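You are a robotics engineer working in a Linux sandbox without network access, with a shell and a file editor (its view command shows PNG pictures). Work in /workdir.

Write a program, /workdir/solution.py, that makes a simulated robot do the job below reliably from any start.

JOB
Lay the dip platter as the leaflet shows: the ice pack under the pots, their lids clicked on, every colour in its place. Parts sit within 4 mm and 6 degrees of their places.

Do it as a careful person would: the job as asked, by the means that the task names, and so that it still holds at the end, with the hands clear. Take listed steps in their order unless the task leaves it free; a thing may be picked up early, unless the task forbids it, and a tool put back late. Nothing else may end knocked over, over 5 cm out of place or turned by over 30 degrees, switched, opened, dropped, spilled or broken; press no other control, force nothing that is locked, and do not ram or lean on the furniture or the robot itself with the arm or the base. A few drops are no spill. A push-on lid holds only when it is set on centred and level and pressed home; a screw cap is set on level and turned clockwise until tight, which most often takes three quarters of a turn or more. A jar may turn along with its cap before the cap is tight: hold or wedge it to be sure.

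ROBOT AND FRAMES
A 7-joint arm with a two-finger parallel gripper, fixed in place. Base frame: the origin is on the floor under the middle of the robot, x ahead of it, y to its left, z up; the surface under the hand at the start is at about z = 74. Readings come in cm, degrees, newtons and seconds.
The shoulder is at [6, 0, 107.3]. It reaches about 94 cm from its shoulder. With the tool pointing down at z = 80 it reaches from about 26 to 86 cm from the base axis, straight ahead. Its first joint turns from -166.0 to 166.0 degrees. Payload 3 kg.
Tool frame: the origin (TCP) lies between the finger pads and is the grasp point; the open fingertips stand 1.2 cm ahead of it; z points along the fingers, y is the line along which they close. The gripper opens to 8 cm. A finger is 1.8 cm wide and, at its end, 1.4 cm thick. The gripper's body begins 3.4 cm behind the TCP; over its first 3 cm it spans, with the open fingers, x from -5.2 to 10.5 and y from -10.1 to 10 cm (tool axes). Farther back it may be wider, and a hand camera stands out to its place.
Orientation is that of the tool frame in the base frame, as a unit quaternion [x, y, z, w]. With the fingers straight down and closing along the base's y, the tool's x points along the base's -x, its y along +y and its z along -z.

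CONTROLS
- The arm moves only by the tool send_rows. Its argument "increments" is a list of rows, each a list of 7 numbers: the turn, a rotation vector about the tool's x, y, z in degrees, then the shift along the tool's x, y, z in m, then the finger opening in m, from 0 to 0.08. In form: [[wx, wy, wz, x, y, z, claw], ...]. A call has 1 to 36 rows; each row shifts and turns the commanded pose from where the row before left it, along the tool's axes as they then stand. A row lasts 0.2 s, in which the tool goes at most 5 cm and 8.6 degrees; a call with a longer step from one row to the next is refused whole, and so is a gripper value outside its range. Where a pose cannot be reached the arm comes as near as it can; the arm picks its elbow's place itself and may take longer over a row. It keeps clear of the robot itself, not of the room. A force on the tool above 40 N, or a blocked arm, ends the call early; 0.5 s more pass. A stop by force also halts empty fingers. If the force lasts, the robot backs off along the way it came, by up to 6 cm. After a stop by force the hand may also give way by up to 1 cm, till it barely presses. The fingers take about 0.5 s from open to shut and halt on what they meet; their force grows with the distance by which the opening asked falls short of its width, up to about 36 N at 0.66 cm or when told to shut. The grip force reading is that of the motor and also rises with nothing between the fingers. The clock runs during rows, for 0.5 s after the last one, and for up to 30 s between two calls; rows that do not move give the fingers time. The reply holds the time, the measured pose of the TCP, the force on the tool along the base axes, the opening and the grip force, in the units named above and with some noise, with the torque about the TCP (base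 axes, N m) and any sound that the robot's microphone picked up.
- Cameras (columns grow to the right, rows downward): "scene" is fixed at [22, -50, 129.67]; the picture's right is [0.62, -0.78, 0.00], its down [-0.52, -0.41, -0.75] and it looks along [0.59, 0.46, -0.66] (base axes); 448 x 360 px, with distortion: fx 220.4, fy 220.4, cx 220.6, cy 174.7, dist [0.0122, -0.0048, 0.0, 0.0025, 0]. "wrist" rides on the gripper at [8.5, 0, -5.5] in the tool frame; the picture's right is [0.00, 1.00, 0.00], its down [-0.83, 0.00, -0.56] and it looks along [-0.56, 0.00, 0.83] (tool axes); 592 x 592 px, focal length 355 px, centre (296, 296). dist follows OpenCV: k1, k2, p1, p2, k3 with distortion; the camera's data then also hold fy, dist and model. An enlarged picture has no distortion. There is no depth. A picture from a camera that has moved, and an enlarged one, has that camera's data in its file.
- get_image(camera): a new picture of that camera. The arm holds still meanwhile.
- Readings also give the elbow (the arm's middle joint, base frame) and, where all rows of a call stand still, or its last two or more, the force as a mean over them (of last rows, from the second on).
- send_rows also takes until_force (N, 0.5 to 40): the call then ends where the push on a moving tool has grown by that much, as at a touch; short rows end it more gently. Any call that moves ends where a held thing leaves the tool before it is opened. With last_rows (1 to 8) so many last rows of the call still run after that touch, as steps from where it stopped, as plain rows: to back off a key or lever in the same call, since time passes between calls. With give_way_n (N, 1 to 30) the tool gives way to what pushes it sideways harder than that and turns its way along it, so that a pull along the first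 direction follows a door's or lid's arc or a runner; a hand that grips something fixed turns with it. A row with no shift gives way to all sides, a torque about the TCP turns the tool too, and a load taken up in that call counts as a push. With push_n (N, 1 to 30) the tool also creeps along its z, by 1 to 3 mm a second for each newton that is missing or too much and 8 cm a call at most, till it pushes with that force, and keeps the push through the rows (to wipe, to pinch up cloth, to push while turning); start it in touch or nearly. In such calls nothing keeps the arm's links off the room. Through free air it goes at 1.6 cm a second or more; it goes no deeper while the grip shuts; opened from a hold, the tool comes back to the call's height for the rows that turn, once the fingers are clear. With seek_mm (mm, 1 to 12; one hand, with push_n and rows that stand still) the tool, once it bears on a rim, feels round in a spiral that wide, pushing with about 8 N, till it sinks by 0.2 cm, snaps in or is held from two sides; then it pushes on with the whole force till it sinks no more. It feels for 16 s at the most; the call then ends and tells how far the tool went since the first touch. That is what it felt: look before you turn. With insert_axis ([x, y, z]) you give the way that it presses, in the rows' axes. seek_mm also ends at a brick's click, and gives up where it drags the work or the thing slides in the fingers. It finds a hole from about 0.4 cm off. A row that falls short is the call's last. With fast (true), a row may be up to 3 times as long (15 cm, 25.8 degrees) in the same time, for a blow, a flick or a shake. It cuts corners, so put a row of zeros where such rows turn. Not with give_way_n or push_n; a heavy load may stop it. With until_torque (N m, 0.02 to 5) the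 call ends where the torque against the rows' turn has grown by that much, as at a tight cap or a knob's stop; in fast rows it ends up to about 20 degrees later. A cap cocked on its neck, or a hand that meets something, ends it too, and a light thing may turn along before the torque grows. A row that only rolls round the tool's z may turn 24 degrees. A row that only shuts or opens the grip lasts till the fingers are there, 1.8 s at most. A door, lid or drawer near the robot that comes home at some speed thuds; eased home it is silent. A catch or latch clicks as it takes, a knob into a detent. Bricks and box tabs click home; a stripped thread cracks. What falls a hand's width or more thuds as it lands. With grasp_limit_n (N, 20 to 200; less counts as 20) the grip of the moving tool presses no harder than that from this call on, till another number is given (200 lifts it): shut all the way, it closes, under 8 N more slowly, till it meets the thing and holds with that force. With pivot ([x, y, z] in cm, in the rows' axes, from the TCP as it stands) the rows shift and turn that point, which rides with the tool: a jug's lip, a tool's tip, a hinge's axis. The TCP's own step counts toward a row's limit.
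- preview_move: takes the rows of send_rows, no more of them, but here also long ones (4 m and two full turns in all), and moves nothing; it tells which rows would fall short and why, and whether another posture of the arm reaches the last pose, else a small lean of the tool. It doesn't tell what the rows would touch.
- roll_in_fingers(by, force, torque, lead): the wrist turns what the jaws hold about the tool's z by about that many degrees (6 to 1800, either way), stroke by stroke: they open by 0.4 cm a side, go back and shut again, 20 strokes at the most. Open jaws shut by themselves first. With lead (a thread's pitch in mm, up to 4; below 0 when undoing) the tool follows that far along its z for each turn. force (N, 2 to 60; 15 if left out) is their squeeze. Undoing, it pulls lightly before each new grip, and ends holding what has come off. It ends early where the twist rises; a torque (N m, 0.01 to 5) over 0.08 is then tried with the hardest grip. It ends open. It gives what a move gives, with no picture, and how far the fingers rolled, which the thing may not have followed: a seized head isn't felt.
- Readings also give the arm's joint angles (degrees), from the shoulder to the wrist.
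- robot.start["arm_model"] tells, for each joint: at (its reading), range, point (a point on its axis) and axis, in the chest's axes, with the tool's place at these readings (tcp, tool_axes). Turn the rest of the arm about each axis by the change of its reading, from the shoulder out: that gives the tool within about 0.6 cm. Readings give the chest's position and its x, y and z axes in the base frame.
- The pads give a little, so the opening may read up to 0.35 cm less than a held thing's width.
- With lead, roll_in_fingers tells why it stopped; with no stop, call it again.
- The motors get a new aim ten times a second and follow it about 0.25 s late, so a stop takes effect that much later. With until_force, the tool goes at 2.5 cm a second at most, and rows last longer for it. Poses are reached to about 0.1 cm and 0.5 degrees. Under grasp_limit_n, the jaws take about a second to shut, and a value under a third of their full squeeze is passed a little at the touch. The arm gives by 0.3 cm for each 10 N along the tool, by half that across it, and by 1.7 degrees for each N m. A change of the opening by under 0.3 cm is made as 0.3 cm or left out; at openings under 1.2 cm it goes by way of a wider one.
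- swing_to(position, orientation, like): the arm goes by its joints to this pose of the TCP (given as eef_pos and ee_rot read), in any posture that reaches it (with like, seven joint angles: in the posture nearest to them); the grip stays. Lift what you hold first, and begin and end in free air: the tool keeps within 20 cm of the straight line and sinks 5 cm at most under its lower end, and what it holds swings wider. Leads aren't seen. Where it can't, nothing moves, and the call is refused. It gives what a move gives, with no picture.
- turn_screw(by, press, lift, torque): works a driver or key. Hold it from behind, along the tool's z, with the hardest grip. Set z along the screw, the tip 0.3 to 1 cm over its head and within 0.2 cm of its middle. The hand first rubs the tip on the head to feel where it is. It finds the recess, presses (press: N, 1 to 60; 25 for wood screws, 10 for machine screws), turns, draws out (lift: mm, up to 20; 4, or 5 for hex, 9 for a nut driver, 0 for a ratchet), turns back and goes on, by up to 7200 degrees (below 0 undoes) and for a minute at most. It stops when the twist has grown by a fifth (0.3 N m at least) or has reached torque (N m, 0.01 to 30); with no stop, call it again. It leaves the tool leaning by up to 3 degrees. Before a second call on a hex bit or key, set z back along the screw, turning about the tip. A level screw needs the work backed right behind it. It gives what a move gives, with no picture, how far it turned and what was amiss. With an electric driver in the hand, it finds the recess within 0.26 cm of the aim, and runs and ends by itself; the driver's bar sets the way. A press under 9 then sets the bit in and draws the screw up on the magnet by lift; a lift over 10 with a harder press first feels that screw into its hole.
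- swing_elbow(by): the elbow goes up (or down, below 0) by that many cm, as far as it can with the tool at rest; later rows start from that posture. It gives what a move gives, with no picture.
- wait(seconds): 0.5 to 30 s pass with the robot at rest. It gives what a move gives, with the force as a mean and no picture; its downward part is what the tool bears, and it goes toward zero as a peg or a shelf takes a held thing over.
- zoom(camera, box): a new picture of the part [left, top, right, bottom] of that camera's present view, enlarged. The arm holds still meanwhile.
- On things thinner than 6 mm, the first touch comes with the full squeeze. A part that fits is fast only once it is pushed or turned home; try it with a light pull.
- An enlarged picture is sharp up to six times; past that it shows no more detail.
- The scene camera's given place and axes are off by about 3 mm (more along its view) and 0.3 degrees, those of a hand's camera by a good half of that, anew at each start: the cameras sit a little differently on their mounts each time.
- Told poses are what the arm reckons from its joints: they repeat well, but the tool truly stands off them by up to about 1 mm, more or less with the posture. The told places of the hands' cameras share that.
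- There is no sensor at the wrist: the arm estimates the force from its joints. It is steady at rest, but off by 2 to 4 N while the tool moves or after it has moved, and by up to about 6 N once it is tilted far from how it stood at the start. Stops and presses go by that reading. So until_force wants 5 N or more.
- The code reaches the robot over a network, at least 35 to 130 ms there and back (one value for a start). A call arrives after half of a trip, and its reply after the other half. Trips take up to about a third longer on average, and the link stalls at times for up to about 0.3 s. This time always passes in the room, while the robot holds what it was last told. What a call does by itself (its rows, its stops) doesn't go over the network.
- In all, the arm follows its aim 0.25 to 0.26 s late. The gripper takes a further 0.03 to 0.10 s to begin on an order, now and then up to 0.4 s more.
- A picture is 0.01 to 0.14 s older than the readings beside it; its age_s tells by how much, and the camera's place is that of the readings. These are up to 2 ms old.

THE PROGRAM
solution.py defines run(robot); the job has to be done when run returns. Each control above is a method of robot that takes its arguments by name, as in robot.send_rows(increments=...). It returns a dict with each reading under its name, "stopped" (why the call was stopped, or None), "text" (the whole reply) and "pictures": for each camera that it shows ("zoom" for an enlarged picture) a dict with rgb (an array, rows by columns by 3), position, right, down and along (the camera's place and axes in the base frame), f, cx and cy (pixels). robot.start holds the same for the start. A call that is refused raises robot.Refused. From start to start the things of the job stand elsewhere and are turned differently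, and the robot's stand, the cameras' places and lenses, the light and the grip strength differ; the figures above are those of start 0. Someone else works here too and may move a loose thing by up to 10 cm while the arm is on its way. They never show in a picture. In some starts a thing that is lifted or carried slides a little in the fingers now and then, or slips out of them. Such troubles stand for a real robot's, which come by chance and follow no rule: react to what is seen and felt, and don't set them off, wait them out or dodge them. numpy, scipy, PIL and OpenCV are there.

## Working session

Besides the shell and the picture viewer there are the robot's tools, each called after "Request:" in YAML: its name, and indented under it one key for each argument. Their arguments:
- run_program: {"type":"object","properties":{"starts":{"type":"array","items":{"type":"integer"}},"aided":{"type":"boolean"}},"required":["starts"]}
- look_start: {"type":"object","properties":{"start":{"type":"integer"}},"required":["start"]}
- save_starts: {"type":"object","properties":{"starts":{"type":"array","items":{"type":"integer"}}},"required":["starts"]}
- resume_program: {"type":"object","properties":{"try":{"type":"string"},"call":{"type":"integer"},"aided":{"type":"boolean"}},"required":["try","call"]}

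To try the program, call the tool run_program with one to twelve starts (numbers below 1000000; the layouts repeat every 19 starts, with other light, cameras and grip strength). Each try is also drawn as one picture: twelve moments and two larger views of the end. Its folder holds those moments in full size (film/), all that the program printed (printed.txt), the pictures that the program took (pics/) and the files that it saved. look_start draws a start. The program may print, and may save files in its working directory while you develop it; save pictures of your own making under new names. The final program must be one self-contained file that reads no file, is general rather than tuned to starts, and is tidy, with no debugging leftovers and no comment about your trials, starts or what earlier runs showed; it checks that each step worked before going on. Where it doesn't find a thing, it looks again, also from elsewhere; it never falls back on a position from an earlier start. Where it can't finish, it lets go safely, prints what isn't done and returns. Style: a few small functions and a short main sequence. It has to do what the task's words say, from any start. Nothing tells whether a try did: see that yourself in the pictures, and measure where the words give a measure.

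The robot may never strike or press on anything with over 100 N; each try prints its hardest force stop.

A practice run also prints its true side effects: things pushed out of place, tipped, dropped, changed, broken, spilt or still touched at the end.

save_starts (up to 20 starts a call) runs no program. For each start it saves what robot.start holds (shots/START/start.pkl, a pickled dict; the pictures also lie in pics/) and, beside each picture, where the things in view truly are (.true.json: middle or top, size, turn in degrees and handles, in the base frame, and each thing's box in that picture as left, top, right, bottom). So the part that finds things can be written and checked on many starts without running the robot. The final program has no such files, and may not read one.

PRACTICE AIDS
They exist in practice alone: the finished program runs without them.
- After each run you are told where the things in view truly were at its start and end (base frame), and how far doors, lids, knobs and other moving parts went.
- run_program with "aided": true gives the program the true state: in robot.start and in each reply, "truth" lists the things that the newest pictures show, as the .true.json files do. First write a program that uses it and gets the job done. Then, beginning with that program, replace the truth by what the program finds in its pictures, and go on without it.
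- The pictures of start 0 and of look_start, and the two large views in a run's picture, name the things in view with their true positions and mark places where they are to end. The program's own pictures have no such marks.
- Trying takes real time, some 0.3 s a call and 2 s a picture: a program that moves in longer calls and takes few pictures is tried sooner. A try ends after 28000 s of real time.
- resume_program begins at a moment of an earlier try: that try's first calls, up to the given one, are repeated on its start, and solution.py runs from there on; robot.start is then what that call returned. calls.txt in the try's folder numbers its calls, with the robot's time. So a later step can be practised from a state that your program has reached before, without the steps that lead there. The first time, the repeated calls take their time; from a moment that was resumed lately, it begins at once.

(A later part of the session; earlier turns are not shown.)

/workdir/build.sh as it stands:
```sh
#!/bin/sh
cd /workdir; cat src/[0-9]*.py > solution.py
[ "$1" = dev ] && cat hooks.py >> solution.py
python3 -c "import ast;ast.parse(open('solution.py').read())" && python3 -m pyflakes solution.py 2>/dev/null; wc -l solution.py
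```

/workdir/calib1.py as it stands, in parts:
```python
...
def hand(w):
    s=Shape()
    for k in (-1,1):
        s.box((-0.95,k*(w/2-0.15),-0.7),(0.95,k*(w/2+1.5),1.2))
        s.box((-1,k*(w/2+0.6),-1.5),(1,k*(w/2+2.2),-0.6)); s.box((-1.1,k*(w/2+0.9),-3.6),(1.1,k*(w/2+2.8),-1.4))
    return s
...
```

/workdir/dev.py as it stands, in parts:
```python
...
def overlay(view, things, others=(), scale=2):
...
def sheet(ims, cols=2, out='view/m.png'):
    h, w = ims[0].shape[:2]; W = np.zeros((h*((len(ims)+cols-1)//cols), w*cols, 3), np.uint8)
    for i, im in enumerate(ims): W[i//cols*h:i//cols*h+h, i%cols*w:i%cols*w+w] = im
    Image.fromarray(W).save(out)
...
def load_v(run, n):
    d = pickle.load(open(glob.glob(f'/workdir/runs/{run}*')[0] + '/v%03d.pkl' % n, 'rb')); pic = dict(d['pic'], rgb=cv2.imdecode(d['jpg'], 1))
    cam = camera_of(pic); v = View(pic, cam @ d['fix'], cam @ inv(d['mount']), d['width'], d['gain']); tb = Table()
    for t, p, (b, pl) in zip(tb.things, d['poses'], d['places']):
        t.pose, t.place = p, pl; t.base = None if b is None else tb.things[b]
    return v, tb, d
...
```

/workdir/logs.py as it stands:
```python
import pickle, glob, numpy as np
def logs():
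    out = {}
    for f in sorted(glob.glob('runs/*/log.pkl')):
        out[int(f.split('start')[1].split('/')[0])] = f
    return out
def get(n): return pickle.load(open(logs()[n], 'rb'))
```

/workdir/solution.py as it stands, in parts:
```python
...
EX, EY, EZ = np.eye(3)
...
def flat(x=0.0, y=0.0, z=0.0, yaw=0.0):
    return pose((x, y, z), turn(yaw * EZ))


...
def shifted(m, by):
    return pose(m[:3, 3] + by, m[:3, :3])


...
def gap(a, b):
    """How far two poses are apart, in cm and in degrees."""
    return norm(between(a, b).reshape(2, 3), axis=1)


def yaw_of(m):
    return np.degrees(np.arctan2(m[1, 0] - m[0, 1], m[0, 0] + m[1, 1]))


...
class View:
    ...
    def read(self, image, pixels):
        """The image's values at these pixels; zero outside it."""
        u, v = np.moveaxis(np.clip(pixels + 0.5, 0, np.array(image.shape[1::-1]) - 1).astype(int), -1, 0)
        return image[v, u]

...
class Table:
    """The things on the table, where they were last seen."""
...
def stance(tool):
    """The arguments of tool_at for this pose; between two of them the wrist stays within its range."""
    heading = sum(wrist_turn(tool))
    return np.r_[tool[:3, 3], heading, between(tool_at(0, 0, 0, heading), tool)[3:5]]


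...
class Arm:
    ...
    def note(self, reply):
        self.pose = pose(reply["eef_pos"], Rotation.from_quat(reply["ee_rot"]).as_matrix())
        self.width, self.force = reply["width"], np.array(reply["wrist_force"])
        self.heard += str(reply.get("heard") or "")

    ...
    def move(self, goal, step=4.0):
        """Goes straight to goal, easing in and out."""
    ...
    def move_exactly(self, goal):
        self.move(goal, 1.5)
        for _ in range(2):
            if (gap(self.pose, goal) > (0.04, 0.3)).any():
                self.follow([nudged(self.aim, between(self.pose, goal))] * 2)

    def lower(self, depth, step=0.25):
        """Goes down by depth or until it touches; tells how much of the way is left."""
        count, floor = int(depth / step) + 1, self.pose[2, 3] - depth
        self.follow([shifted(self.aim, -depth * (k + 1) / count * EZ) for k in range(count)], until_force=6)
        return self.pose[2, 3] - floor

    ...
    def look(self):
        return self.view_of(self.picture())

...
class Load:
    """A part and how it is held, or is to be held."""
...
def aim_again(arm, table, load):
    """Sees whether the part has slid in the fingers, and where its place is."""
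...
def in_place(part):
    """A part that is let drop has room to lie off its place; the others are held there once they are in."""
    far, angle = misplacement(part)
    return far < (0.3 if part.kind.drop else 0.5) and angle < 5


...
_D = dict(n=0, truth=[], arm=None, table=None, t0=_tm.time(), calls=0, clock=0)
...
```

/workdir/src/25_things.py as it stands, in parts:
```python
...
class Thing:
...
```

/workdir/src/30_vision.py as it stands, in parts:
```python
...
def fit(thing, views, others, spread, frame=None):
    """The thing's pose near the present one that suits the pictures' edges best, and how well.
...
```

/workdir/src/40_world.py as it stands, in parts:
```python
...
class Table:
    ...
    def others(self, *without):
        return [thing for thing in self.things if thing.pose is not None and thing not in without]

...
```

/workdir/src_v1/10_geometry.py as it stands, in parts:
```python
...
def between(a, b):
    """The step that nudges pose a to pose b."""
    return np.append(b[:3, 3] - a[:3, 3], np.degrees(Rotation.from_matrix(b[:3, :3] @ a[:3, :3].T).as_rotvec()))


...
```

View /workdir/start0/pics/000_scene.png

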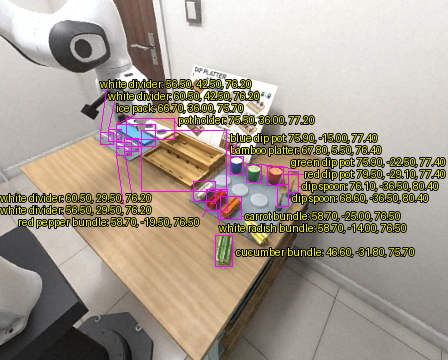

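```bash
cd /workdir && ls runs runs/017_start48 | head -60; cat runs/017_start48/log.txt | cut -c1-200 | grep -v "^ *[0-9]* c[0-9]* t[0-9]* search" | sed -n 1,140p; cat dev.py
```

```text
runs:
002_start1
003_start0
004_start0
005_start0
006_start0
007_start19
007_start20
007_start21
007_start22
007_start23
007_start24
007_start25
007_start26
007_start27
007_start28
008_start0
009_start0
010_start0
011_start0
012_start0
013_start0
014_start0
015_start29
015_start30
015_start31
015_start32
015_start33
015_start34
015_start35
015_start36
015_start37
016_start0
017_start39
017_start40
017_start46
017_start48

runs/017_start48:
calls.txt
film
film.png
log.txt
pics
printed.txt
solution.py
v001.pkl
v002.pkl
v003.pkl
v004.pkl
v005.pkl
v006.pkl
v007.pkl
v008.pkl
v009.pkl
v010.pkl
v011.pkl
v012.pkl
v013.pkl
v014.pkl
  3 c10 t18 survey
  8 c31 t78 confirm leaflet True [0.69, 0.59] [14.94 -0.99  0.19]  
  8 c31 t78 plan ice pack NONE
  8 c31 t78 plan ice pack  pick [135.   0.  -0.] put [135.  -0.  -0.] open 6.5
  8 c31 t78 plan pot holder PARK pick [75. 15. -4.] put [105.  14.   4.] open 2.8
  9 c35 t87 confirm pot holder True [0.88, 0.88, 0.33] [ 7.54 30.39  1.98] ERR [ 0.   -0.19 -0.11] yaw 0.0 tilt 0/0 
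  9 c35 t87 plan pot holder PARK pick [75. 14. -4.] put [105.  14.   4.] open 2.8
  9 c37 t92   lower (3.0, 0.4) left 0.01 F [-0.3 -0.8  1.4]
 10 c40 t94   inhand q 0.79 [-0.12  0.01 -0.03 -0.07 -0.04 -0.18] w 1.72 nominal ERR [-0.09 -0.25 -0.14] yaw -0.0 tilt 1/0
 11 c46 t102   inhand q 0.68 [ 0.01 -0.    0.    0.02  0.13 -0.02] w 1.72 nominal ERR [-0.11 -0.27 -0.11] yaw -0.1 tilt 1/0
 11 c46 t102   inhand q 0.71 [ 0.02 -0.    0.    0.    0.04 -0.23] w 1.72 nominal ERR [-0.11 -0.27 -0.11] yaw -0.1 tilt 1/0
 11 c46 t102   aim ERR [-0.11 -0.27 -0.11] yaw -0.1 tilt 1/0 | base [ 0.11 -0.09  0.04] ERR [-0.07 -0.19 -0.18] yaw -0.2 tilt 0/0
 11 c48 t106     send_rows stopped in row 7: the force on the tool changed by None F [0.0, -1.3, -0.7] w 1.72 [-28.88   5.04   2.21]
 11 c48 t106   lower (1.6,) left 0.27 F [ 0.  -1.3 -0.7]
 12 c52 t111 confirm pot holder True [0.86, 0.86, 0.61] [-31.01   9.     0.24] ERR [-0.05 -0.08 -0.05] yaw -0.4 tilt 0/0 
 12 c52 t111 CHECK pot holder off 37.45 30.8
 12 c52 t111 plan ice pack  pick [135.   0.  -0.] put [135.  -0.  -0.] open 6.5
 13 c56 t118 confirm ice pack True [0.87, 0.87, 0.61, 0.69] [-1.21 30.35  1.06] ERR [ 0.02 -0.21 -0.04] yaw 0.1 tilt 0/0 
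 13 c56 t118 plan ice pack  pick [135.  -0.  -0.] put [135.  -0.  -0.] open 6.5
 13 c60 t124   lower (3.0, 0.4) left 0.06 F [-0.4 -0.3  1.1]
 14 c63 t127   inhand q 0.77 [ 0.   -0.01  0.02  0.06  0.07 -0.  ] w 5.58 nominal ERR [-0.01 -0.3  -0.04] yaw 0.1 tilt 0/0
 15 c68 t134   inhand q 0.71 [ 0.   -0.    0.01  0.01  0.04 -0.  ] w 5.57 nominal ERR [-0.04 -0.33 -0.01] yaw -0.3 tilt 0/0
 15 c68 t134   inhand q 0.78 [-0.   -0.    0.05  0.01 -0.04  0.15] w 5.57 nominal ERR [-0.04 -0.33 -0.01] yaw -0.3 tilt 0/0
 15 c68 t134   aim ERR [-0.04 -0.33 -0.06] yaw -0.5 tilt 0/0 | base [ 0.11 -0.09  0.04] ERR [-0.06 -0.18 -0.18] yaw -0.1 tilt 0/0
 15 c71 t138   exact [ 0.04  0.05 -0.03  0.08  0.13  0.22]
 15 c72 t140   lower (np.float64(1.6),) left 0.09 F [-0.9  1.3  0.2]
 16 c76 t145 confirm ice pack True [0.62, 0.7, 0.69, 0.71] [5.11 0.04 0.83] ERR [-0.08 -0.13 -0.18] yaw -0.4 tilt 0/0 off 0.14 0.2
 16 c76 t145 CHECK ice pack off 0.17 0.4
 16 c76 t145 plan pot holder  pick [106.   0.  -0.] put [75. -0. -0.] open 2.8
 17 c80 t152 confirm pot holder True [0.84, 0.84, 0.58] [-30.99   8.98   0.25] ERR [-0.03 -0.1  -0.03] yaw -0.4 tilt 0/0 
 17 c80 t152 plan pot holder  pick [106.  -0.  -0.] put [75. -0. -0.] open 2.8
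 17 c83 t157   exact [-0.03  0.06 -0.   -0.14  0.15 -0.1 ]
 17 c84 t159   lower (3.0, 0.4) left -0.01 F [-0.2 -0.9 -0.5]
 18 c87 t162   inhand q 0.82 [-0.11 -0.02 -0.05  0.2   0.02 -0.26] w 1.73 nominal ERR [-0.04 -0.25 -0.08] yaw -0.5 tilt 0/0
 19 c92 t169   inhand q 0.62 [-0.01 -0.   -0.01 -0.    0.05 -0.01] w 1.73 nominal ERR [-0.13 -0.2  -0.07] yaw -0.7 tilt 1/0
 19 c92 t169   inhand q 0.65 [-0.02 -0.01  0.01 -0.11  0.04 -0.21] w 1.73 nominal ERR [-0.13 -0.2  -0.07] yaw -0.7 tilt 1/0
 19 c92 t169   aim ERR [-0.13 -0.2  -0.07] yaw -0.7 tilt 1/0 | base [ 0.17 -0.07  0.05] ERR [-0.01 -0.16 -0.16] yaw 0.0 tilt 0/0
 19 c95 t174   lower (1.6,) left 0.16 F [-1.3 -0.8  3.6]
 20 c99 t179 confirm pot holder True [0.8, 0.8, 0.68] [ 5.29 -0.13  4.06] ERR [ 0.01 -0.23 -0.14] yaw 0.5 tilt 0/0 off 0.13 0.5
 20 c99 t179 CHECK pot holder off 0.11 0.5
 20 c99 t179 plan red pot NONE
 20 c99 t179 plan blue pot  pick [92.  7.  0.] put [-14.  -2.  -7.] open 5.8
 21 c103 t186 confirm blue pot True [0.63, 0.6, 0.54] [  7.99 -20.57   0.74] ERR [-0.08 -0.24 -0.21] yaw 2.3 tilt 0/0 
 21 c103 t186 plan blue pot  pick [92.  7.  0.] put [-14.  -2.  -7.] open 5.8
 21 c107 t193   lower (3.0, 0.4) left 0.04 F [ 0.3 -0.2  1.5]
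 22 c110 t196   inhand q 0.63 [-0.05  0.   -0.14 -0.06 -0.26  0.01] w 4.79 nominal ERR [-0.17 -0.31 -0.22] yaw 2.2 tilt 0/0
 23 c115 t205   inhand q 0.60 [-0.   -0.   -0.    0.   -0.01 -0.  ] w 4.79 nominal ERR [-0.03 -0.03 -0.22] yaw 2.1 tilt 1/0
 23 c115 t205   inhand q 0.59 [-0.2  -0.06  0.08  0.49 -0.65 -0.01] w 4.79 nominal ERR [-0.03 -0.03 -0.22] yaw 2.1 tilt 1/0
 23 c115 t205   aim ERR [-0.03 -0.03 -0.22] yaw 2.1 tilt 1/0 | base [ 5.26 -0.1   4.07] ERR [-0.01 -0.2  -0.13] yaw 0.3 tilt 0/0
 23 c118 t209   exact [-0.02  0.01 -0.08  0.08  0.21 -0.13]
 23 c119 t212   lower (2.6,) left 0.14 F [-1.5  0.5  0.8]
 24 c123 t216 confirm blue pot True [0.61, 0.61, 0.57] [ 5.36 -0.16  2.68] ERR [ 0.03 -0.18 -0.13] yaw -72.7 tilt 0/0 off 0.12 0.0
 24 c123 t216 CHECK blue pot off 0.11 0.0
 24 c123 t216 plan red pot NONE
 24 c123 t216 plan green pot  pick [20.  3. -7.] put [105.   7.   2.] open 5.8
 25 c127 t223 confirm green pot True [0.72, 0.68, 0.62] [  8.02 -28.08   0.71] ERR [-0.06 -0.26 -0.21] yaw 5.2 tilt 0/0 
 25 c127 t223 plan green pot  pick [20.  3. -7.] put [105.   7.   2.] open 5.8
 25 c130 t228   exact [-0.05  0.02  0.04  0.1   0.29  0.37]
 25 c131 t230   lower (3.0, 0.4) left 0.04 F [-0.6  0.2 -0.1]
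 26 c134 t233   inhand q 0.52 [-0.02 -0.01 -0.12  0.15 -0.41 -0.01] w 4.8 nominal ERR [-0.11 -0.1  -0.22] yaw 5.5 tilt 0/0
 27 c140 t242   inhand q 0.54 [-0.   -0.   -0.    0.   -0.03 -0.  ] w 4.8 nominal ERR [-0.07 -0.19 -0.23] yaw 5.7 tilt 0/0
 27 c140 t242   inhand q 0.55 [-0.1  -0.05  0.04  0.48 -0.41 -0.03] w 4.8 nominal ERR [-0.07 -0.19 -0.23] yaw 5.7 tilt 0/0
 27 c140 t242   aim ERR [-0.07 -0.19 -0.23] yaw 5.7 tilt 0/0 | base [ 5.24 -0.13  4.09] ERR [-0.03 -0.22 -0.12] yaw 0.4 tilt 0/0
 27 c144 t249   lower (2.6,) left 0.06 F [-0.1 -0.2  0.1]
 28 c148 t254 confirm green pot True [0.64, 0.64, 0.64] [5.09 8.49 2.71] ERR [-0.02 -0.23 -0.12] yaw -84.6 tilt 0/0 off 0.19 0.0
 28 c148 t254 CHECK green pot off 0.19 0.0
 28 c148 t254 plan red pot NONE
 28 c148 t254 plan red pot NONE
 28 c148 t254 plan red pot NONE
 28 c148 t254 plan red pot NONE
 28 c148 t254 plan red pot PARK pick [207.   9. -39.] put [ 15. -12.  43.] open 5.8
 28 c148 t254 plan spoon PARK pick [ 45.  21. -21.] put [ 30. -23.  40.] open 3.4
 29 c152 t263 confirm spoon True [0.73, 0.74, 0.7, 0.73] [  8.08 -42.04   0.8 ] ERR [-0.25 -0.13 -0.09] yaw -0.1 tilt 0/0 
 29 c152 t263 plan spoon PARK pick [ 45.  21. -21.] put [ 30. -23.  40.] open 3.4
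 29 c155 t267   exact [ 0.08  0.01 -0.01 -0.01  0.06 -0.02]
 29 c156 t269   lower (3.0, 0.4) left 0.04 F [ 0.7 -1.3  0.7]
 30 c159 t271   inhand q 0.02 [ 0.01 -0.    0.    0.01  0.   -0.01] w 2.26 nominal ERR [-0.28 -0.18 -0.13] yaw -0.1 tilt 1/0
 31 c165 t281   inhand q 0.31 [-0.01  0.   -0.   -0.02 -0.01  0.01] w 2.26 nominal ERR [-0.11 -0.16  0.18] yaw 0.6 tilt 76/76
 31 c165 t281   inhand q 0.40 [-1.15  0.16  0.51 -0.93 -7.82  0.46] w 2.26 nominal ERR [-0.11 -0.16  0.18] yaw 0.6 tilt 76/76
 31 c165 t281   aim ERR [ 0.09 -0.15 -0.27] yaw -0.1 tilt 68/76 | base [ 5.26 -0.14  4.09] ERR [-0.01 -0.24 -0.11] yaw 0.4 tilt 0/0
 31 c169 t289   lower (4.999999999999999,) left -0.03 F [-2.7  2.6  1.4]
 32 c173 t294 confirm spoon True [0.7, 0.68, 0.69] [-28.29  -7.56   0.47] ERR [-0.01 -0.13 -0.26] yaw 0.0 tilt 90/90 
 32 c173 t294 CHECK spoon off 29.98 81.0
 32 c173 t294 plan red pot PARK pick [207.   9. -39.] put [-0.  0. 45.] open 5.8
 33 c178 t306 confirm red pot True [0.77, 0.78] [ 12.27 -36.37   0.84] ERR [ 0.03 -0.2  -0.03] yaw -81.8 tilt 21/21 
 33 c178 t306 plan red pot PARK pick [207.  10. -40.] put [-0.  0. 45.] open 5.8
 33 c181 t310   exact [-0.06  0.02  0.03 -0.18 -0.09 -0.04]
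 33 c182 t312   lower (3.0, 0.4) left 0.06 F [ 0.6 -0.7  0.2]
 34 c185 t315   inhand q 0.67 [-0.04 -0.   -0.05 -0.01 -0.06  0.  ] w 4.73 nominal ERR [-0.02 -0.25  0.  ] yaw -81.9 tilt 21/21
 35 c192 t330   inhand q 0.74 [-0. -0. -0.  0. -0. -0.] w 4.73 nominal ERR [-0.12 -0.   -0.03] yaw -83.1 tilt 15/16
 35 c192 t330   inhand q 0.74 [-0.02  0.   -0.02 -0.35 -0.29  0.15] w 4.73 nominal ERR [-0.12 -0.   -0.03] yaw -83.1 tilt 15/16
 35 c192 t330   aim ERR [-0.12 -0.   -0.03] yaw -83.1 tilt 15/16 | base [ 5.26 -0.14  4.09] ERR [-0.01 -0.24 -0.11] yaw 0.4 tilt 0/0
 35 c195 t334   exact [-0.05  0.05  0.   -0.08  0.1  -0.2 ]
 35 c196 t337     send_rows stopped in row 11: the force on the tool changed b None F [-1.1, 1.5, 1.0] w 4.73 [-31.33 -35.61   4.9 ]
 35 c196 t337   lower (2.6,) left 0.20 F [-1.1  1.5  1. ]
 36 c200 t342 confirm red pot False [0.16] [-31.47 -35.53  -0.05] ERR [-1.24  1.14 -0.21] yaw -69.1 tilt 0/0 
 36 c200 t342 confirm red pot False [0.33] [-31.47 -35.53  -0.05] ERR [-1.24  1.14 -0.21] yaw -69.1 tilt 0/0 
 36 c200 t342   !! check it is not where it was put
 36 c200 t342 recover
 38 c210 t357 confirm red pot True [0.37, 0.72, 0.72] [-30.31 -36.77  -0.06] ERR [-0.08 -0.11 -0.21] yaw -54.1 tilt 0/0 
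 38 c210 t357 confirm red pot True [0.72, 0.73, 0.73] [-30.31 -36.78  -0.06] ERR [-0.08 -0.11 -0.21] yaw -54.1 tilt 0/0 
 38 c210 t357 confirm lid True [0.71, 0.69, 0.69] [ -0.49 -28.11   0.72]  
 38 c210 t357 confirm lid True [0.71, 0.7, 0.7] [ -0.52 -20.66   0.74]  
 38 c210 t357 confirm spoon True [0.7, 0.69, 0.7] [-28.4   -7.57   0.47] ERR [-0.11 -0.07 -0.26] yaw 0.8 tilt 90/90 
 38 c210 t357 confirm carrot bundle True [0.58, 0.61, 0.49, 0.54] [-10.63 -33.34   0.78] ERR [ 0.08 -0.24 -0.23] yaw 1.4 tilt 0/0 
 38 c210 t357 confirm cucumber bundle True [0.56, 0.55, 0.61, 0.44] [-20.03 -29.28  -0.05] ERR [-0.04 -0.06 -0.19] yaw -0.2 tilt 0/0 
 38 c210 t357 confirm pepper bundle True [0.67, 0.68, 0.7, 0.69] [ -9.14 -24.92   0.74] ERR [-0.03  0.04 -0.29] yaw 0.7 tilt 0/0 
 38 c210 t357 confirm radish bundle True [0.65, 0.65, 0.63, 0.62] [ -9.16 -19.32   0.76] ERR [-0.04  0.12 -0.29] yaw 0.4 tilt 0/0 
 38 c210 t357 confirm corn bundle True [0.57, 0.56, 0.55, 0.5] [-13.69 -43.5   -0.1 ]  
 39 c214 t365 confirm platter True [0.78, 0.79, 0.74] [ 0.12 -0.09  0.02] ERR [-0.05 -0.18 -0.2 ] yaw 0.0 tilt 0/0 
 39 c214 t365 confirm pot holder True [0.82, 0.83, 0.77] [ 5.25 -0.12  4.01] ERR [-0.02 -0.21 -0.19] yaw 0.5 tilt 0/0 off 0.13 0.5
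 39 c214 t365 confirm green pot True [0.52, 0.53, 0.49] [5.13 8.61 2.64] ERR [ 0.02 -0.12 -0.19] yaw -84.5 tilt 0/0 off 0.08 0.0
 39 c214 t365 confirm blue pot True [0.73, 0.73, 0.71] [ 5.33 -0.16  2.61] ERR [-0.01 -0.18 -0.19] yaw -72.5 tilt 0/0 off 0.09 0.0
 39 c214 t365 confirm lid True [0.67, 0.65, 0.66] [ -0.42 -20.42   0.74]  
 39 c214 t365 confirm radish bundle True [0.69, 0.67, 0.66, 0.66] [ -9.2  -19.8    0.78] ERR [-0.08 -0.35 -0.27] yaw 0.2 tilt 0/0 
 39 c214 t365 plan red pot  pick [45. -0. -0.] put [-14.  -0.  -0.] open 5.8
 40 c218 t375 confirm red pot True [0.65, 0.65, 0.64] [-30.28 -36.77  -0.05] ERR [-0.05 -0.1  -0.21] yaw -54.1 tilt 0/0 
 40 c218 t375 plan red pot  pick [45. -0. -0.] put [-14.  -0.  -0.] open 5.8
 40 c222 t382   lower (3.0, 0.4) left 0.04 F [0.6 0.3 1.1]
 41 c225 t385   inhand q 0.55 [-0.02  0.01 -0.17 -0.07 -0.34 -0.  ] w 4.73 nominal ERR [-0.18 -0.08 -0.22] yaw -54.3 tilt 0/0
 42 c230 t394   inhand q 0.61 [-0.01  0.   -0.   -0.   -0.03 -0.  ] w 4.73 nominal ERR [-0.06 -0.15 -0.28] yaw -55.1 tilt 0/0
 42 c230 t394   inhand q 0.61 [-0.04  0.01  0.01 -0.15 -0.15 -0.  ] w 4.73 nominal ERR [-0.06 -0.15 -0.28] yaw -55.1 tilt 0/0
 42 c230 t394   aim ERR [-0.06 -0.15 -0.28] yaw -55.1 tilt 0/0 | base [ 5.24 -0.1   4.02] ERR [-0.03 -0.19 -0.19] yaw 0.5 tilt 0/0
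 42 c234 t400   lower (2.6,) left 0.06 F [-0.4 -0.3  1.8]
 43 c238 t405 confirm red pot True [0.72, 0.73, 0.66] [ 5.36 -8.93  2.6 ] ERR [-0.   -0.19 -0.19] yaw 4.5 tilt 0/0 off 0.04 0.0
 43 c238 t405 CHECK red pot off 0.05 0.0
 43 c238 t405 plan lid  pick [-16.  -2.  -7.] put [46.  5. -5.] open 6.5
 44 c243 t413 confirm lid True [0.81, 0.81, 0.56] [ -0.4  -35.42   0.92]  
 44 c243 t413 plan lid  pick [-16.  -2.  -7.] put [46.  5. -5.] open 6.5
 44 c246 t419   exact [ 0.03  0.06  0.06 -0.13  0.17 -0.13]
 44 c247 t421   lower (3.0, 0.4) left -0.07 F [0.5 0.9 1.7]
 45 c250 t424   inhand q 0.76 [ 0.03 -0.    0.06 -0.06  0.1   0.01] w 5.42 nominal 
 46 c255 t431   inhand q 0.70 [ 0.   -0.    0.   -0.    0.03  0.  ] w 5.42 nominal 
 46 c255 t431   inhand q 0.73 [-0.04 -0.01  0.04 -0.12  0.04  0.03] w 5.42 nominal 
 46 c255 t431   aim  | base [ 5.33 -8.92  2.6 ] ERR [-0.03 -0.18 -0.18] yaw 4.5 tilt 0/0
 46 c259 t437     send_rows stopped in row 7: the force on the tool changed by None F [-0.7, -0.5, -0.9] w 5.42 [ 5.36 -8.94  9.07]
 46 c259 t437   lower (1.7000000000000002,) left 0.74 F [-0.7 -0.5 -0.9]
 46 c260 t454   FEEL sank 0.43 clock: 454.0 eef_pos: [60.9, 49.54, 82.46] ee_rot: [-0.397, 0.915, 0.025, 0.065] wrist_force: [0.6, -10.7, 9.1] mean force: [-1.13, -1.12, 7.15] moment: [-0.11,
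 47 c264 t459 confirm lid True [0.46, 0.47, 0.44] [ 5.34 -8.21  7.05]  off 0.72 0.0
 47 c264 t459 CHECK lid off 0.57 0.0
import glob, pickle, json, time, sys, os
for f in sorted(glob.glob('/workdir/src/[0-9]*.py')): exec(compile(open(f).read(), f, 'exec'))
from PIL import Image
from logs import get
np.set_printoptions(precision=2, suppress=True, linewidth=170)
CAM = pose((8.5,0,-5.5), np.array([[0,1,0],[-0.8267,0,-0.5626],[-0.5626,0,0.8267]]).T)
def overlay(view, things, others=(), scale=2):
    im = cv2.resize(np.clip(view.rgb,0,255).astype(np.uint8), None, fx=scale, fy=scale, interpolation=cv2.INTER_CUBIC)
    for t in things:
        eye = carry(inv(t.pose), view.camera[:3,3]); p, w, ok, _ = t.shape.outline(eye)
        ok &= ~t.shape.hides(eye, p, -0.05); P = carry(t.pose, p[ok])
        P = P[~view.hidden(P, [o for o in list(things)+list(others) if o is not t] + [view.hand]*(t.name!='fingers'))]
        for a in view.project(P):
            if abs(a).max() < 3000: cv2.circle(im, tuple(np.round(((a+.5)*scale-.5)*16).astype(int)), 20, (255,0,255), -1, cv2.LINE_AA, 4)
    return im
def sheet(ims, cols=2, out='view/m.png'):
    h, w = ims[0].shape[:2]; W = np.zeros((h*((len(ims)+cols-1)//cols), w*cols, 3), np.uint8)
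    for i, im in enumerate(ims): W[i//cols*h:i//cols*h+h, i%cols*w:i%cols*w+w] = im
    Image.fromarray(W).save(out)
def truth(layout):
    T = []
    for f in ('scene', 'wrist'):
        for t in json.load(open(f'/workdir/shots/{layout}/pics/000_{f}.true.json'))['things']:
            if not any(t['name']==u['name'] and t['centre']==u['centre'] for u in T): T.append(t)
    return T
def start_of(layout): return pickle.load(open(f'/workdir/shots/{layout}/start.pkl','rb'))
def reading(s): return pose(s['eef_pos'], Rotation.from_quat(s['ee_rot']).as_matrix())
def tpose(t): return flat(t['centre'][0], t['centre'][1], t['foot_top_z'][0], t['yaw']+90)
def load_v(run, n):
    d = pickle.load(open(glob.glob(f'/workdir/runs/{run}*')[0] + '/v%03d.pkl' % n, 'rb')); pic = dict(d['pic'], rgb=cv2.imdecode(d['jpg'], 1))
    cam = camera_of(pic); v = View(pic, cam @ d['fix'], cam @ inv(d['mount']), d['width'], d['gain']); tb = Table()
    for t, p, (b, pl) in zip(tb.things, d['poses'], d['places']):
        t.pose, t.place = p, pl; t.base = None if b is None else tb.things[b]
    return v, tb, d
def crop(v, point, half, size=400, im=None, scale=1):
    c = v.project(np.array(point, float)); im = np.clip(v.rgb, 0, 255).astype(np.uint8) if im is None else im
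    k = size / (2 * half); M = np.array([[k / scale, 0, size / 2 - k * c[0]], [0, k / scale, size / 2 - k * c[1]]])
    return cv2.warpAffine(im, M, (size, size), flags=cv2.INTER_CUBIC)
```

```bash
cd /workdir && grep -n "FEEL" runs/017*/log.txt | cut -c1-120; sed -n 250,262p runs/017_start48/calls.txt | cut -c1-400; grep -h "lower (1.7" runs/017*/log.txt runs/016*/log.txt | cut -c1-100
```

```text
runs/017_start39/log.txt:108: 35 c206 t349   FEEL sank 0.64 clock: 349.0 eef_pos: [72.95, 5.18, 82.43] ee_rot: [-0.009, 
runs/017_start46/log.txt:86: 27 c149 t254   FEEL sank 0.50 clock: 254.3 eef_pos: [44.7, 65.23, 81.6] ee_rot: [0.803, -0.
runs/017_start48/log.txt:159: 46 c260 t454   FEEL sank 0.43 clock: 454.0 eef_pos: [60.9, 49.54, 82.46] ee_rot: [-0.397, 
runs/017_start48/log.txt:173: 50 c285 t501   FEEL sank 0.42 clock: 501.2 eef_pos: [60.99, 48.72, 82.46] ee_rot: [-0.004,
runs/017_start48/log.txt:190: 55 c313 t552   FEEL sank 0.56 clock: 552.4 eef_pos: [61.36, 49.18, 82.5] ee_rot: [-0.383, 
runs/017_start48/log.txt:209: 59 c351 t622   FEEL sank 0.51 clock: 622.4 eef_pos: [54.9, 55.63, 82.48] ee_rot: [-0.389, 
runs/017_start48/log.txt:265: 72 c454 t795   FEEL sank 0.35 clock: 794.9 eef_pos: [85.93, 26.39, 86.26] ee_rot: [-0.343,
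runs/017_start48/log.txt:272: 73 c464 t826   FEEL sank 2.52 clock: 826.0 eef_pos: [85.8, 26.8, 83.64] ee_rot: [-0.351, 0
250 423.6 s get_image
251 425.1 s send_rows
252 426.6 s send_rows
253 430.0 s send_rows
254 431.1 s wait
255 431.2 s get_image
256 432.8 s send_rows
257 433.8 s send_rows
258 434.8 s send_rows
259 436.8 s send_rows
260 454.0 s send_rows
261 455.5 s send_rows
262 457.9 s send_rows
 31 c169 t280   lower (1.7000000000000002,) left 0.26 F [0.2 2.  3.8]
 35 c205 t332   lower (1.7000000000000002,) left 0.82 F [ 0.8  0.6 -0.5]
 39 c239 t398   lower (1.7000000000000002,) left 0.21 F [-1.5  0.6  3. ]
 35 c193 t317   lower (1.7000000000000002,) left 0.12 F [0.3 0.7 1.7]
 39 c229 t368   lower (1.7000000000000002,) left 0.43 F [ 0.9 -0.1  1.1]
 43 c263 t420   lower (1.7000000000000002,) left 0.13 F [0.1 0.1 4.2]
 46 c259 t437   lower (1.7000000000000002,) left 0.74 F [-0.7 -0.5 -0.9]
 50 c284 t489   lower (1.7000000000000002,) left 0.71 F [-1.6 -0.1 -0.2]
 55 c312 t544   lower (1.7000000000000002,) left 0.95 F [-0.8  0.6 -0.1]
 59 c350 t605   lower (1.7000000000000002,) left 0.76 F [-0.5  0.3  0.7]
 63 c387 t675   lower (1.7000000000000002,) left 0.31 F [ 0. -1.  2.]
 35 c197 t327   lower (1.7000000000000002,) left 0.18 F [-1.1 -0.1  3.3]
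 39 c234 t379   lower (1.7000000000000002,) left 0.52 F [ 0.1 -0.8 -0.4]
 40 c243 t390   lower (1.7000000000000002,) left 0.70 F [ 0.3 -1.6 -0.6]
 41 c252 t400   lower (1.7000000000000002,) left 0.62 F [1.5 0.3 0.4]
 42 c261 t411   lower (1.7000000000000002,) left 0.46 F [-0.6 -0.3 -1.2]
 48 c303 t479   lower (1.7000000000000002,) left 0.17 F [-0.3 -1.5  1.3]
 52 c340 t532   lower (1.7000000000000002,) left 0.16 F [-1.  -0.5  2.6]
```

```bash
cd /workdir && cat > mk_resume.py <<'EOF'
"""usage: mk_resume.py RUN PIC exp.py : dev build that takes its state from a picture of an earlier run"""
import sys, pickle, glob, base64, os
run, n, exp = sys.argv[1], int(sys.argv[2]), sys.argv[3]
d = pickle.load(open(glob.glob(f'/workdir/runs/{run}*')[0] + '/v%03d.pkl' % n, 'rb'))
d = {k: v for k, v in d.items() if k not in ('jpg', 'pic', 'truth')}
os.system('./build.sh dev >/dev/null')
with open('solution.py', 'a') as f:
    f.write('\nimport base64\n_S = _pk.loads(base64.b64decode(%r))\n' % base64.b64encode(pickle.dumps(d)))
    f.write('''
def _state(robot):
    arm = Arm.__new__(Arm); _D['arm'] = arm; table = Table()
    arm.robot, arm.load, arm.heard = robot, None, ''
    arm.note(robot.wait(seconds=0.5)); arm.aim = arm.pose; arm.opening = round(arm.width, 1)
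    arm.mount, arm.camera_fix, arm.gain, arm.squeeze = _S['mount'], _S['fix'], _S['gain'], 32
    for t, p, (b, pl) in zip(table.things, _S['poses'], _S['places']):
        t.pose, t.place = p, pl; t.base = None if b is None else table.things[b]
    for sort in ('pots', 'bundles'):
        if table.parts[sort][0].base: table.parts[sort].sort(key=lambda t: t.place[1, 3])
    for t in table.things:
        if t.base and in_place(t): t.base.riders.append(t)
    if _S['load']:
        k, at, seen = _S['load']; part = table.things[k]
        twin = min(part.kind.twins, key=lambda w: gap(part.goal @ w @ inv(at), arm.pose)[1])
        arm.load = Load(part, at, arm.width, arm.width + 1, twin, seen=seen); arm.opening = 0.0
    return arm, table
def _run(robot): experiment(*_state(robot))
''')
    f.write(open(exp).read())
EOF
cat > e1.py <<'EOF'
def experiment(arm, table):
    load = arm.load
    aim_again(arm, table, load)
    tool = load.target
    ax = flat(yaw=stance(tool)[3])[:3, :3]
    print('stance', stance(tool).round(1), 'station yaw %.1f' % yaw_of(table.boards.pose))
    for dx, dy in [(0, 0), (0.12, 0), (-0.12, 0), (0, 0.12), (0, -0.12), (0.24, 0), (-0.24, 0), (0, 0.24), (0, -0.24)]:
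        arm.move_exactly(shifted(tool, ax @ (dx, dy, 1.2)))
        view = arm.look()
        r0 = arm.robot.wait(seconds=0.5)
        left = arm.lower(1.3, 0.2)
        r1 = arm.robot.wait(seconds=0.5)
        print(dx, dy, 'left %.2f' % left, 'dF', (np.array(r1['wrist_force']) - r0['wrist_force']) @ ax, 'dM', (np.array(r1['moment']) - r0['moment']) @ ax,
              [t['centre'] for t in r1.get('truth', []) if 'red dip' in t['name']])
        arm.move(shifted(arm.aim, (tool[2, 3] + 1.3 - arm.aim[2, 3]) * EZ), 1.5)
EOF
python3 mk_resume.py 017_start48 46 e1.py; grep -n "get_image" runs/017_start48/calls.txt | sed -n 44,48p
```

```text
243:243 413.0 s get_image
250:250 423.6 s get_image
255:255 431.2 s get_image
264:264 459.1 s get_image
268:268 467.1 s get_image
```

Request:
resume_program:
  try: "017_start48"
  call: 255
  aided: true

```text
start 48: the program ran to its end; ended at 515 s after 82 calls; force stops 0; side effects: dip lid2 is still touched; picture: runs/018_start48/film.png
truly, at the start (base frame, cm): bamboo platter middle [51.3, 52.0, 76.4], turned -45.0 degrees; ice pack middle [28.8, 72.6, 75.7], turned -45.0 degrees; pot holder middle [35.0, 78.8, 77.2], turned -45.0 degrees; blue dip pot middle [71.3, 43.1, 77.4], turned -45.0 degrees; green dip pot middle [76.7, 37.8, 77.4], turned -45.0 degrees; red dip pot middle [86.1, 35.5, 77.2], turned -136.0 degrees; dip spoon middle [86.7, 28.0, 80.4], turned -45.0 degrees; dip spoon middle [81.4, 22.7, 80.4], turned -45.0 degrees; white divider middle [19.8, 72.8, 76.2], turned -45.0 degrees; white divider middle [29.0, 63.6, 76.2], turned -45.0 degrees; white divider middle [17.0, 70.0, 76.2], turned -45.0 degrees; white divider middle [26.2, 60.8, 76.2], turned -45.0 degrees; carrot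 bundle middle [67.0, 20.8, 76.5], turned -143.0 degrees; cucumber bundle middle [57.7, 17.0, 75.7], turned -148.0 degrees; red pepper bundle middle [62.4, 27.7, 76.5], turned -45.0 degrees; white radish bundle middle [58.5, 31.6, 76.5], turned -45.0 degrees
truly, at the end (base frame, cm): bamboo platter middle [51.3, 52.0, 76.4], turned -45.0 degrees; ice pack middle [54.8, 55.6, 75.7], turned -45.0 degrees; pot holder middle [54.9, 55.6, 79.4], turned -45.0 degrees; blue dip pot middle [55.0, 55.6, 79.2], turned -152.0 degrees; green dip pot middle [48.7, 61.6, 79.2], turned 40.0 degrees; red dip pot middle [61.2, 49.4, 79.2], turned -48.0 degrees; dip spoon middle [41.3, 29.4, 74.5], turned -60.0 degrees; white divider middle [19.8, 72.8, 76.2], turned -45.0 degrees; white divider middle [29.0, 63.6, 76.2], turned -45.0 degrees; white divider middle [17.0, 70.0, 76.2], turned -45.0 degrees; white divider middle [26.2, 60.8, 76.2], turned -45.0 degrees; carrot bundle middle [67.0, 20.8, 76.6], turned -143.0 degrees; baby corn bundle middle [72.4, 11.7, 76.5], turned 32.0 degrees; clear pot lid middle [65.5, 37.2, 75.5], turned -45.0 degrees; clear pot lid middle [61.6, 49.4, 82.9], turned 15.0 degrees; platter leaflet middle [69.4, 68.5, 87.3], turned -46.0 degrees
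stance [61.3 49.2 82.2 45.5  5.4 -5.3] station yaw 44.9
0 0 left 0.93 dF [ 0.92 -0.36  0.6 ] dM [-0.04  0.23  0.06] [[61.2, 49.4, 79.2]]
0.12 0 left 0.86 dF [1.24 3.59 0.7 ] dM [-0.39  0.11 -0.02] [[61.2, 49.4, 79.2]]
-0.12 0 left 0.47 dF [-0.16 -1.84  3.  ] dM [ 0.02 -0.04  0.25] [[61.3, 49.4, 79.2]]
0 0.12 left 0.74 dF [ 0.91 -0.64  0.5 ] dM [ 0.07  0.24 -0.05] [[61.2, 49.5, 79.2]]
0 -0.12 left 0.83 dF [0.3  2.26 1.2 ] dM [-0.3  -0.1   0.04] [[61.3, 49.4, 79.2]]
0.24 0 left 0.80 dF [0.07 0.21 0.2 ] dM [0.13 0.01 0.01] [[61.4, 49.5, 79.2]]
-0.24 0 left 0.54 dF [1.27 0.13 3.5 ] dM [ 0.03 -0.25  0.12] [[61.2, 49.4, 79.2]]
0 0.24 left 0.80 dF [ 0.34 -1.35 -0.5 ] dM [0.04 0.01 0.13] [[61.1, 49.5, 79.2]]
0 -0.24 left 0.92 dF [-0.35  0.64  1.2 ] dM [ 0.01 -0.04  0.08] [[61.2, 49.4, 79.2]]
pics 10 calls 82 real 471
```

```bash
cd /workdir && cat runs/018_start48/log.txt | cut -c1-170 | head -50; cat > t_x.py <<'EOF'
from dev import *
ims=[]
for n in range(2,11):
    v,tb,d=load_v('018_start48',n)
    k,at,seen=d['load']; lid=tb.things[k]; pot=lid.base; tool=v.hand.pose
    ax=flat(yaw=stance(tool)[3])[:3,:3]
    lid.pose=tool@at
    a,q=fit(lid,[v],[],(0.3,0.3,0.3,3,3,0.1))
    l2=Thing('lid',lid.shape,a)
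    b,q2=fit(pot,[v],[t for t in tb.others(pot,lid)]+[l2],(0.2,0.2,0.01,0.01,0.01,0.1))
    c,q3=fit(pot,[v],[t for t in tb.others(pot,lid)],(0.2,0.2,0.2,0.01,0.01,0.1))
    tr=[t['centre'] for t in d['truth'] if t['name'] in('red dip pot',)]; tl=[(t['centre'],t['tilt']) for t in d['truth'] if 'lid' in t['name']]
    print(n,'lid-nominal',between(lid.pose,a)[:3]@ax,between(lid.pose,a)[3:]@ax,'q %.2f'%q,'| pot-lid',((b-a)[:3,3]@ax),'%.2f'%q2,((c-a)[:3,3]@ax),'%.2f'%q3,tr,tl)
    if n in(2,4): 
        ims.append(cv2.resize(np.clip(v.rgb,0,255).astype(np.uint8),(740,740))); lid.pose=a; pot.pose=b; ims.append(cv2.resize(overlay(v,[pot,lid]),(740,740),interpolation=cv2.INTER_AREA))
sheet(ims)
EOF
OMP_NUM_THREADS=1 python3 t_x.py
```

```text
  1 c3 t433   inhand q 0.72 [ 0.   -0.    0.   -0.    0.02  0.  ] w 5.42 nominal 
  1 c3 t433   inhand q 0.75 [-0.03 -0.    0.03 -0.2  -0.04  0.03] w 5.42 nominal 
  1 c3 t433   aim  | base [ 5.35 -8.93  2.6 ] ERR [-0.01 -0.19 -0.18] yaw 4.5 tilt 0/0
  1 c6 t437   exact [ 0.03  0.1  -0.1   0.25 -0.11  0.1 ]
  2 c10 t441     send_rows stopped in row 6: the force on the tool changed by None F [-0.1, -0.9, 0.3] w 5.42 [ 5.33 -8.88  9.13]
  2 c10 t441   lower (1.3, 0.2) left 0.93 F [-0.1 -0.9  0.3]
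  3 c19 t450     send_rows stopped in row 5: the force on the tool changed by None F [-1.4, 1.2, -0.2] w 5.42 [ 5.45 -8.92  9.15]
  3 c19 t450   lower (1.3, 0.2) left 0.86 F [-1.4  1.2 -0.2]
  4 c28 t460     send_rows stopped in row 7: the force on the tool changed by None F [0.0, 0.0, 1.5] w 5.42 [ 5.3  -8.97  8.74]
  4 c28 t460   lower (1.3, 0.2) left 0.47 F [0.  0.  1.5]
  5 c36 t468     send_rows stopped in row 5: the force on the tool changed by None F [0.1, -1.3, -0.3] w 5.42 [ 5.32 -8.83  9.01]
  5 c36 t468   lower (1.3, 0.2) left 0.74 F [ 0.1 -1.3 -0.3]
  6 c45 t477     send_rows stopped in row 6: the force on the tool changed by None F [-1.2, -1.4, 0.0] w 5.42 [ 5.38 -8.99  9.1 ]
  6 c45 t477   lower (1.3, 0.2) left 0.83 F [-1.2 -1.4  0. ]
  6 c50 t482   exact [-0.06  0.04 -0.03 -0.01 -0.09  0.09]
  7 c54 t486     send_rows stopped in row 6: the force on the tool changed by None F [0.1, -0.7, -0.3] w 5.42 [ 5.64 -8.97  9.07]
  7 c54 t486   lower (1.3, 0.2) left 0.80 F [ 0.1 -0.7 -0.3]
  7 c59 t491   exact [ 0.04  0.11 -0.05 -0.23 -0.19  0.34]
  8 c63 t496     send_rows stopped in row 7: the force on the tool changed by None F [-1.2, -1.1, 2.6] w 5.42 [ 5.21 -8.97  8.78]
  8 c63 t496   lower (1.3, 0.2) left 0.54 F [-1.2 -1.1  2.6]
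  9 c71 t504     send_rows stopped in row 6: the force on the tool changed by None F [0.5, -0.7, 0.2] w 5.42 [ 5.37 -8.8   9.13]
  9 c71 t504   lower (1.3, 0.2) left 0.80 F [ 0.5 -0.7  0.2]
  9 c76 t509   exact [ 0.04  0.08  0.04  0.32  0.05 -0.1 ]
 10 c80 t513     send_rows stopped in row 5: the force on the tool changed by None F [-0.3, -0.1, -0.3] w 5.42 [ 5.43 -9.12  9.23]
 10 c80 t513   lower (1.3, 0.2) left 0.92 F [-0.3 -0.1 -0.3]
2 lid-nominal [ 0.02 -0.01 -0.09] [ 0.17 -0.09  0.  ] q 0.75 | pot-lid [-0.17  0.   -5.47] 0.58 [-0.1   0.01 -5.38] 0.33 [[61.2, 49.4, 79.2]] []
3 lid-nominal [ 0.  -0.  -0.1] [0.55 2.35 0.  ] q 0.73 | pot-lid [-0.04  0.08 -5.54] 0.56 [-0.16  0.03 -5.45] 0.42 [[61.2, 49.4, 79.2]] []
4 lid-nominal [-0.02  0.   -0.08] [ 0.76  3.07 -0.  ] q 0.76 | pot-lid [ 0.05  0.02 -5.53] 0.57 [ 0.08  0.02 -5.42] 0.40 [[61.2, 49.4, 79.2]] []
5 lid-nominal [-0.02  0.01 -0.09] [0.85 3.09 0.  ] q 0.77 | pot-lid [ 0.13 -0.07 -5.52] 0.54 [ 0.01 -0.13 -5.42] 0.41 [[61.3, 49.4, 79.2]] []
6 lid-nominal [-0.01  0.   -0.09] [ 0.74  3.07 -0.  ] q 0.76 | pot-lid [ 0.11  0.15 -5.52] 0.53 [ 0.    0.2  -5.39] 0.39 [[61.2, 49.5, 79.2]] []
7 lid-nominal [ 0.06 -0.01 -0.23] [0.49 4.58 0.  ] q 0.69 | pot-lid [-0.17  0.04 -5.38] 0.55 [-0.32 -0.01 -5.26] 0.41 [[61.3, 49.4, 79.2]] []
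8 lid-nominal [-0.04  0.   -0.08] [ 0.98  4.83 -0.  ] q 0.71 | pot-lid [ 0.22 -0.06 -5.53] 0.57 [ 0.3  -0.06 -5.4 ] 0.36 [[61.3, 49.5, 79.2]] []
9 lid-nominal [-0.02  0.01 -0.09] [1.05 4.5  0.  ] q 0.74 | pot-lid [ 0.03 -0.19 -5.58] 0.54 [-0.09 -0.24 -5.46] 0.44 [[61.2, 49.3, 79.2]] []
10 lid-nominal [-0.03  0.01 -0.09] [0.98 4.47 0.  ] q 0.74 | pot-lid [ 0.02  0.27 -5.59] 0.51 [-0.11  0.31 -5.46] 0.41 [[61.1, 49.5, 79.2]] []
```

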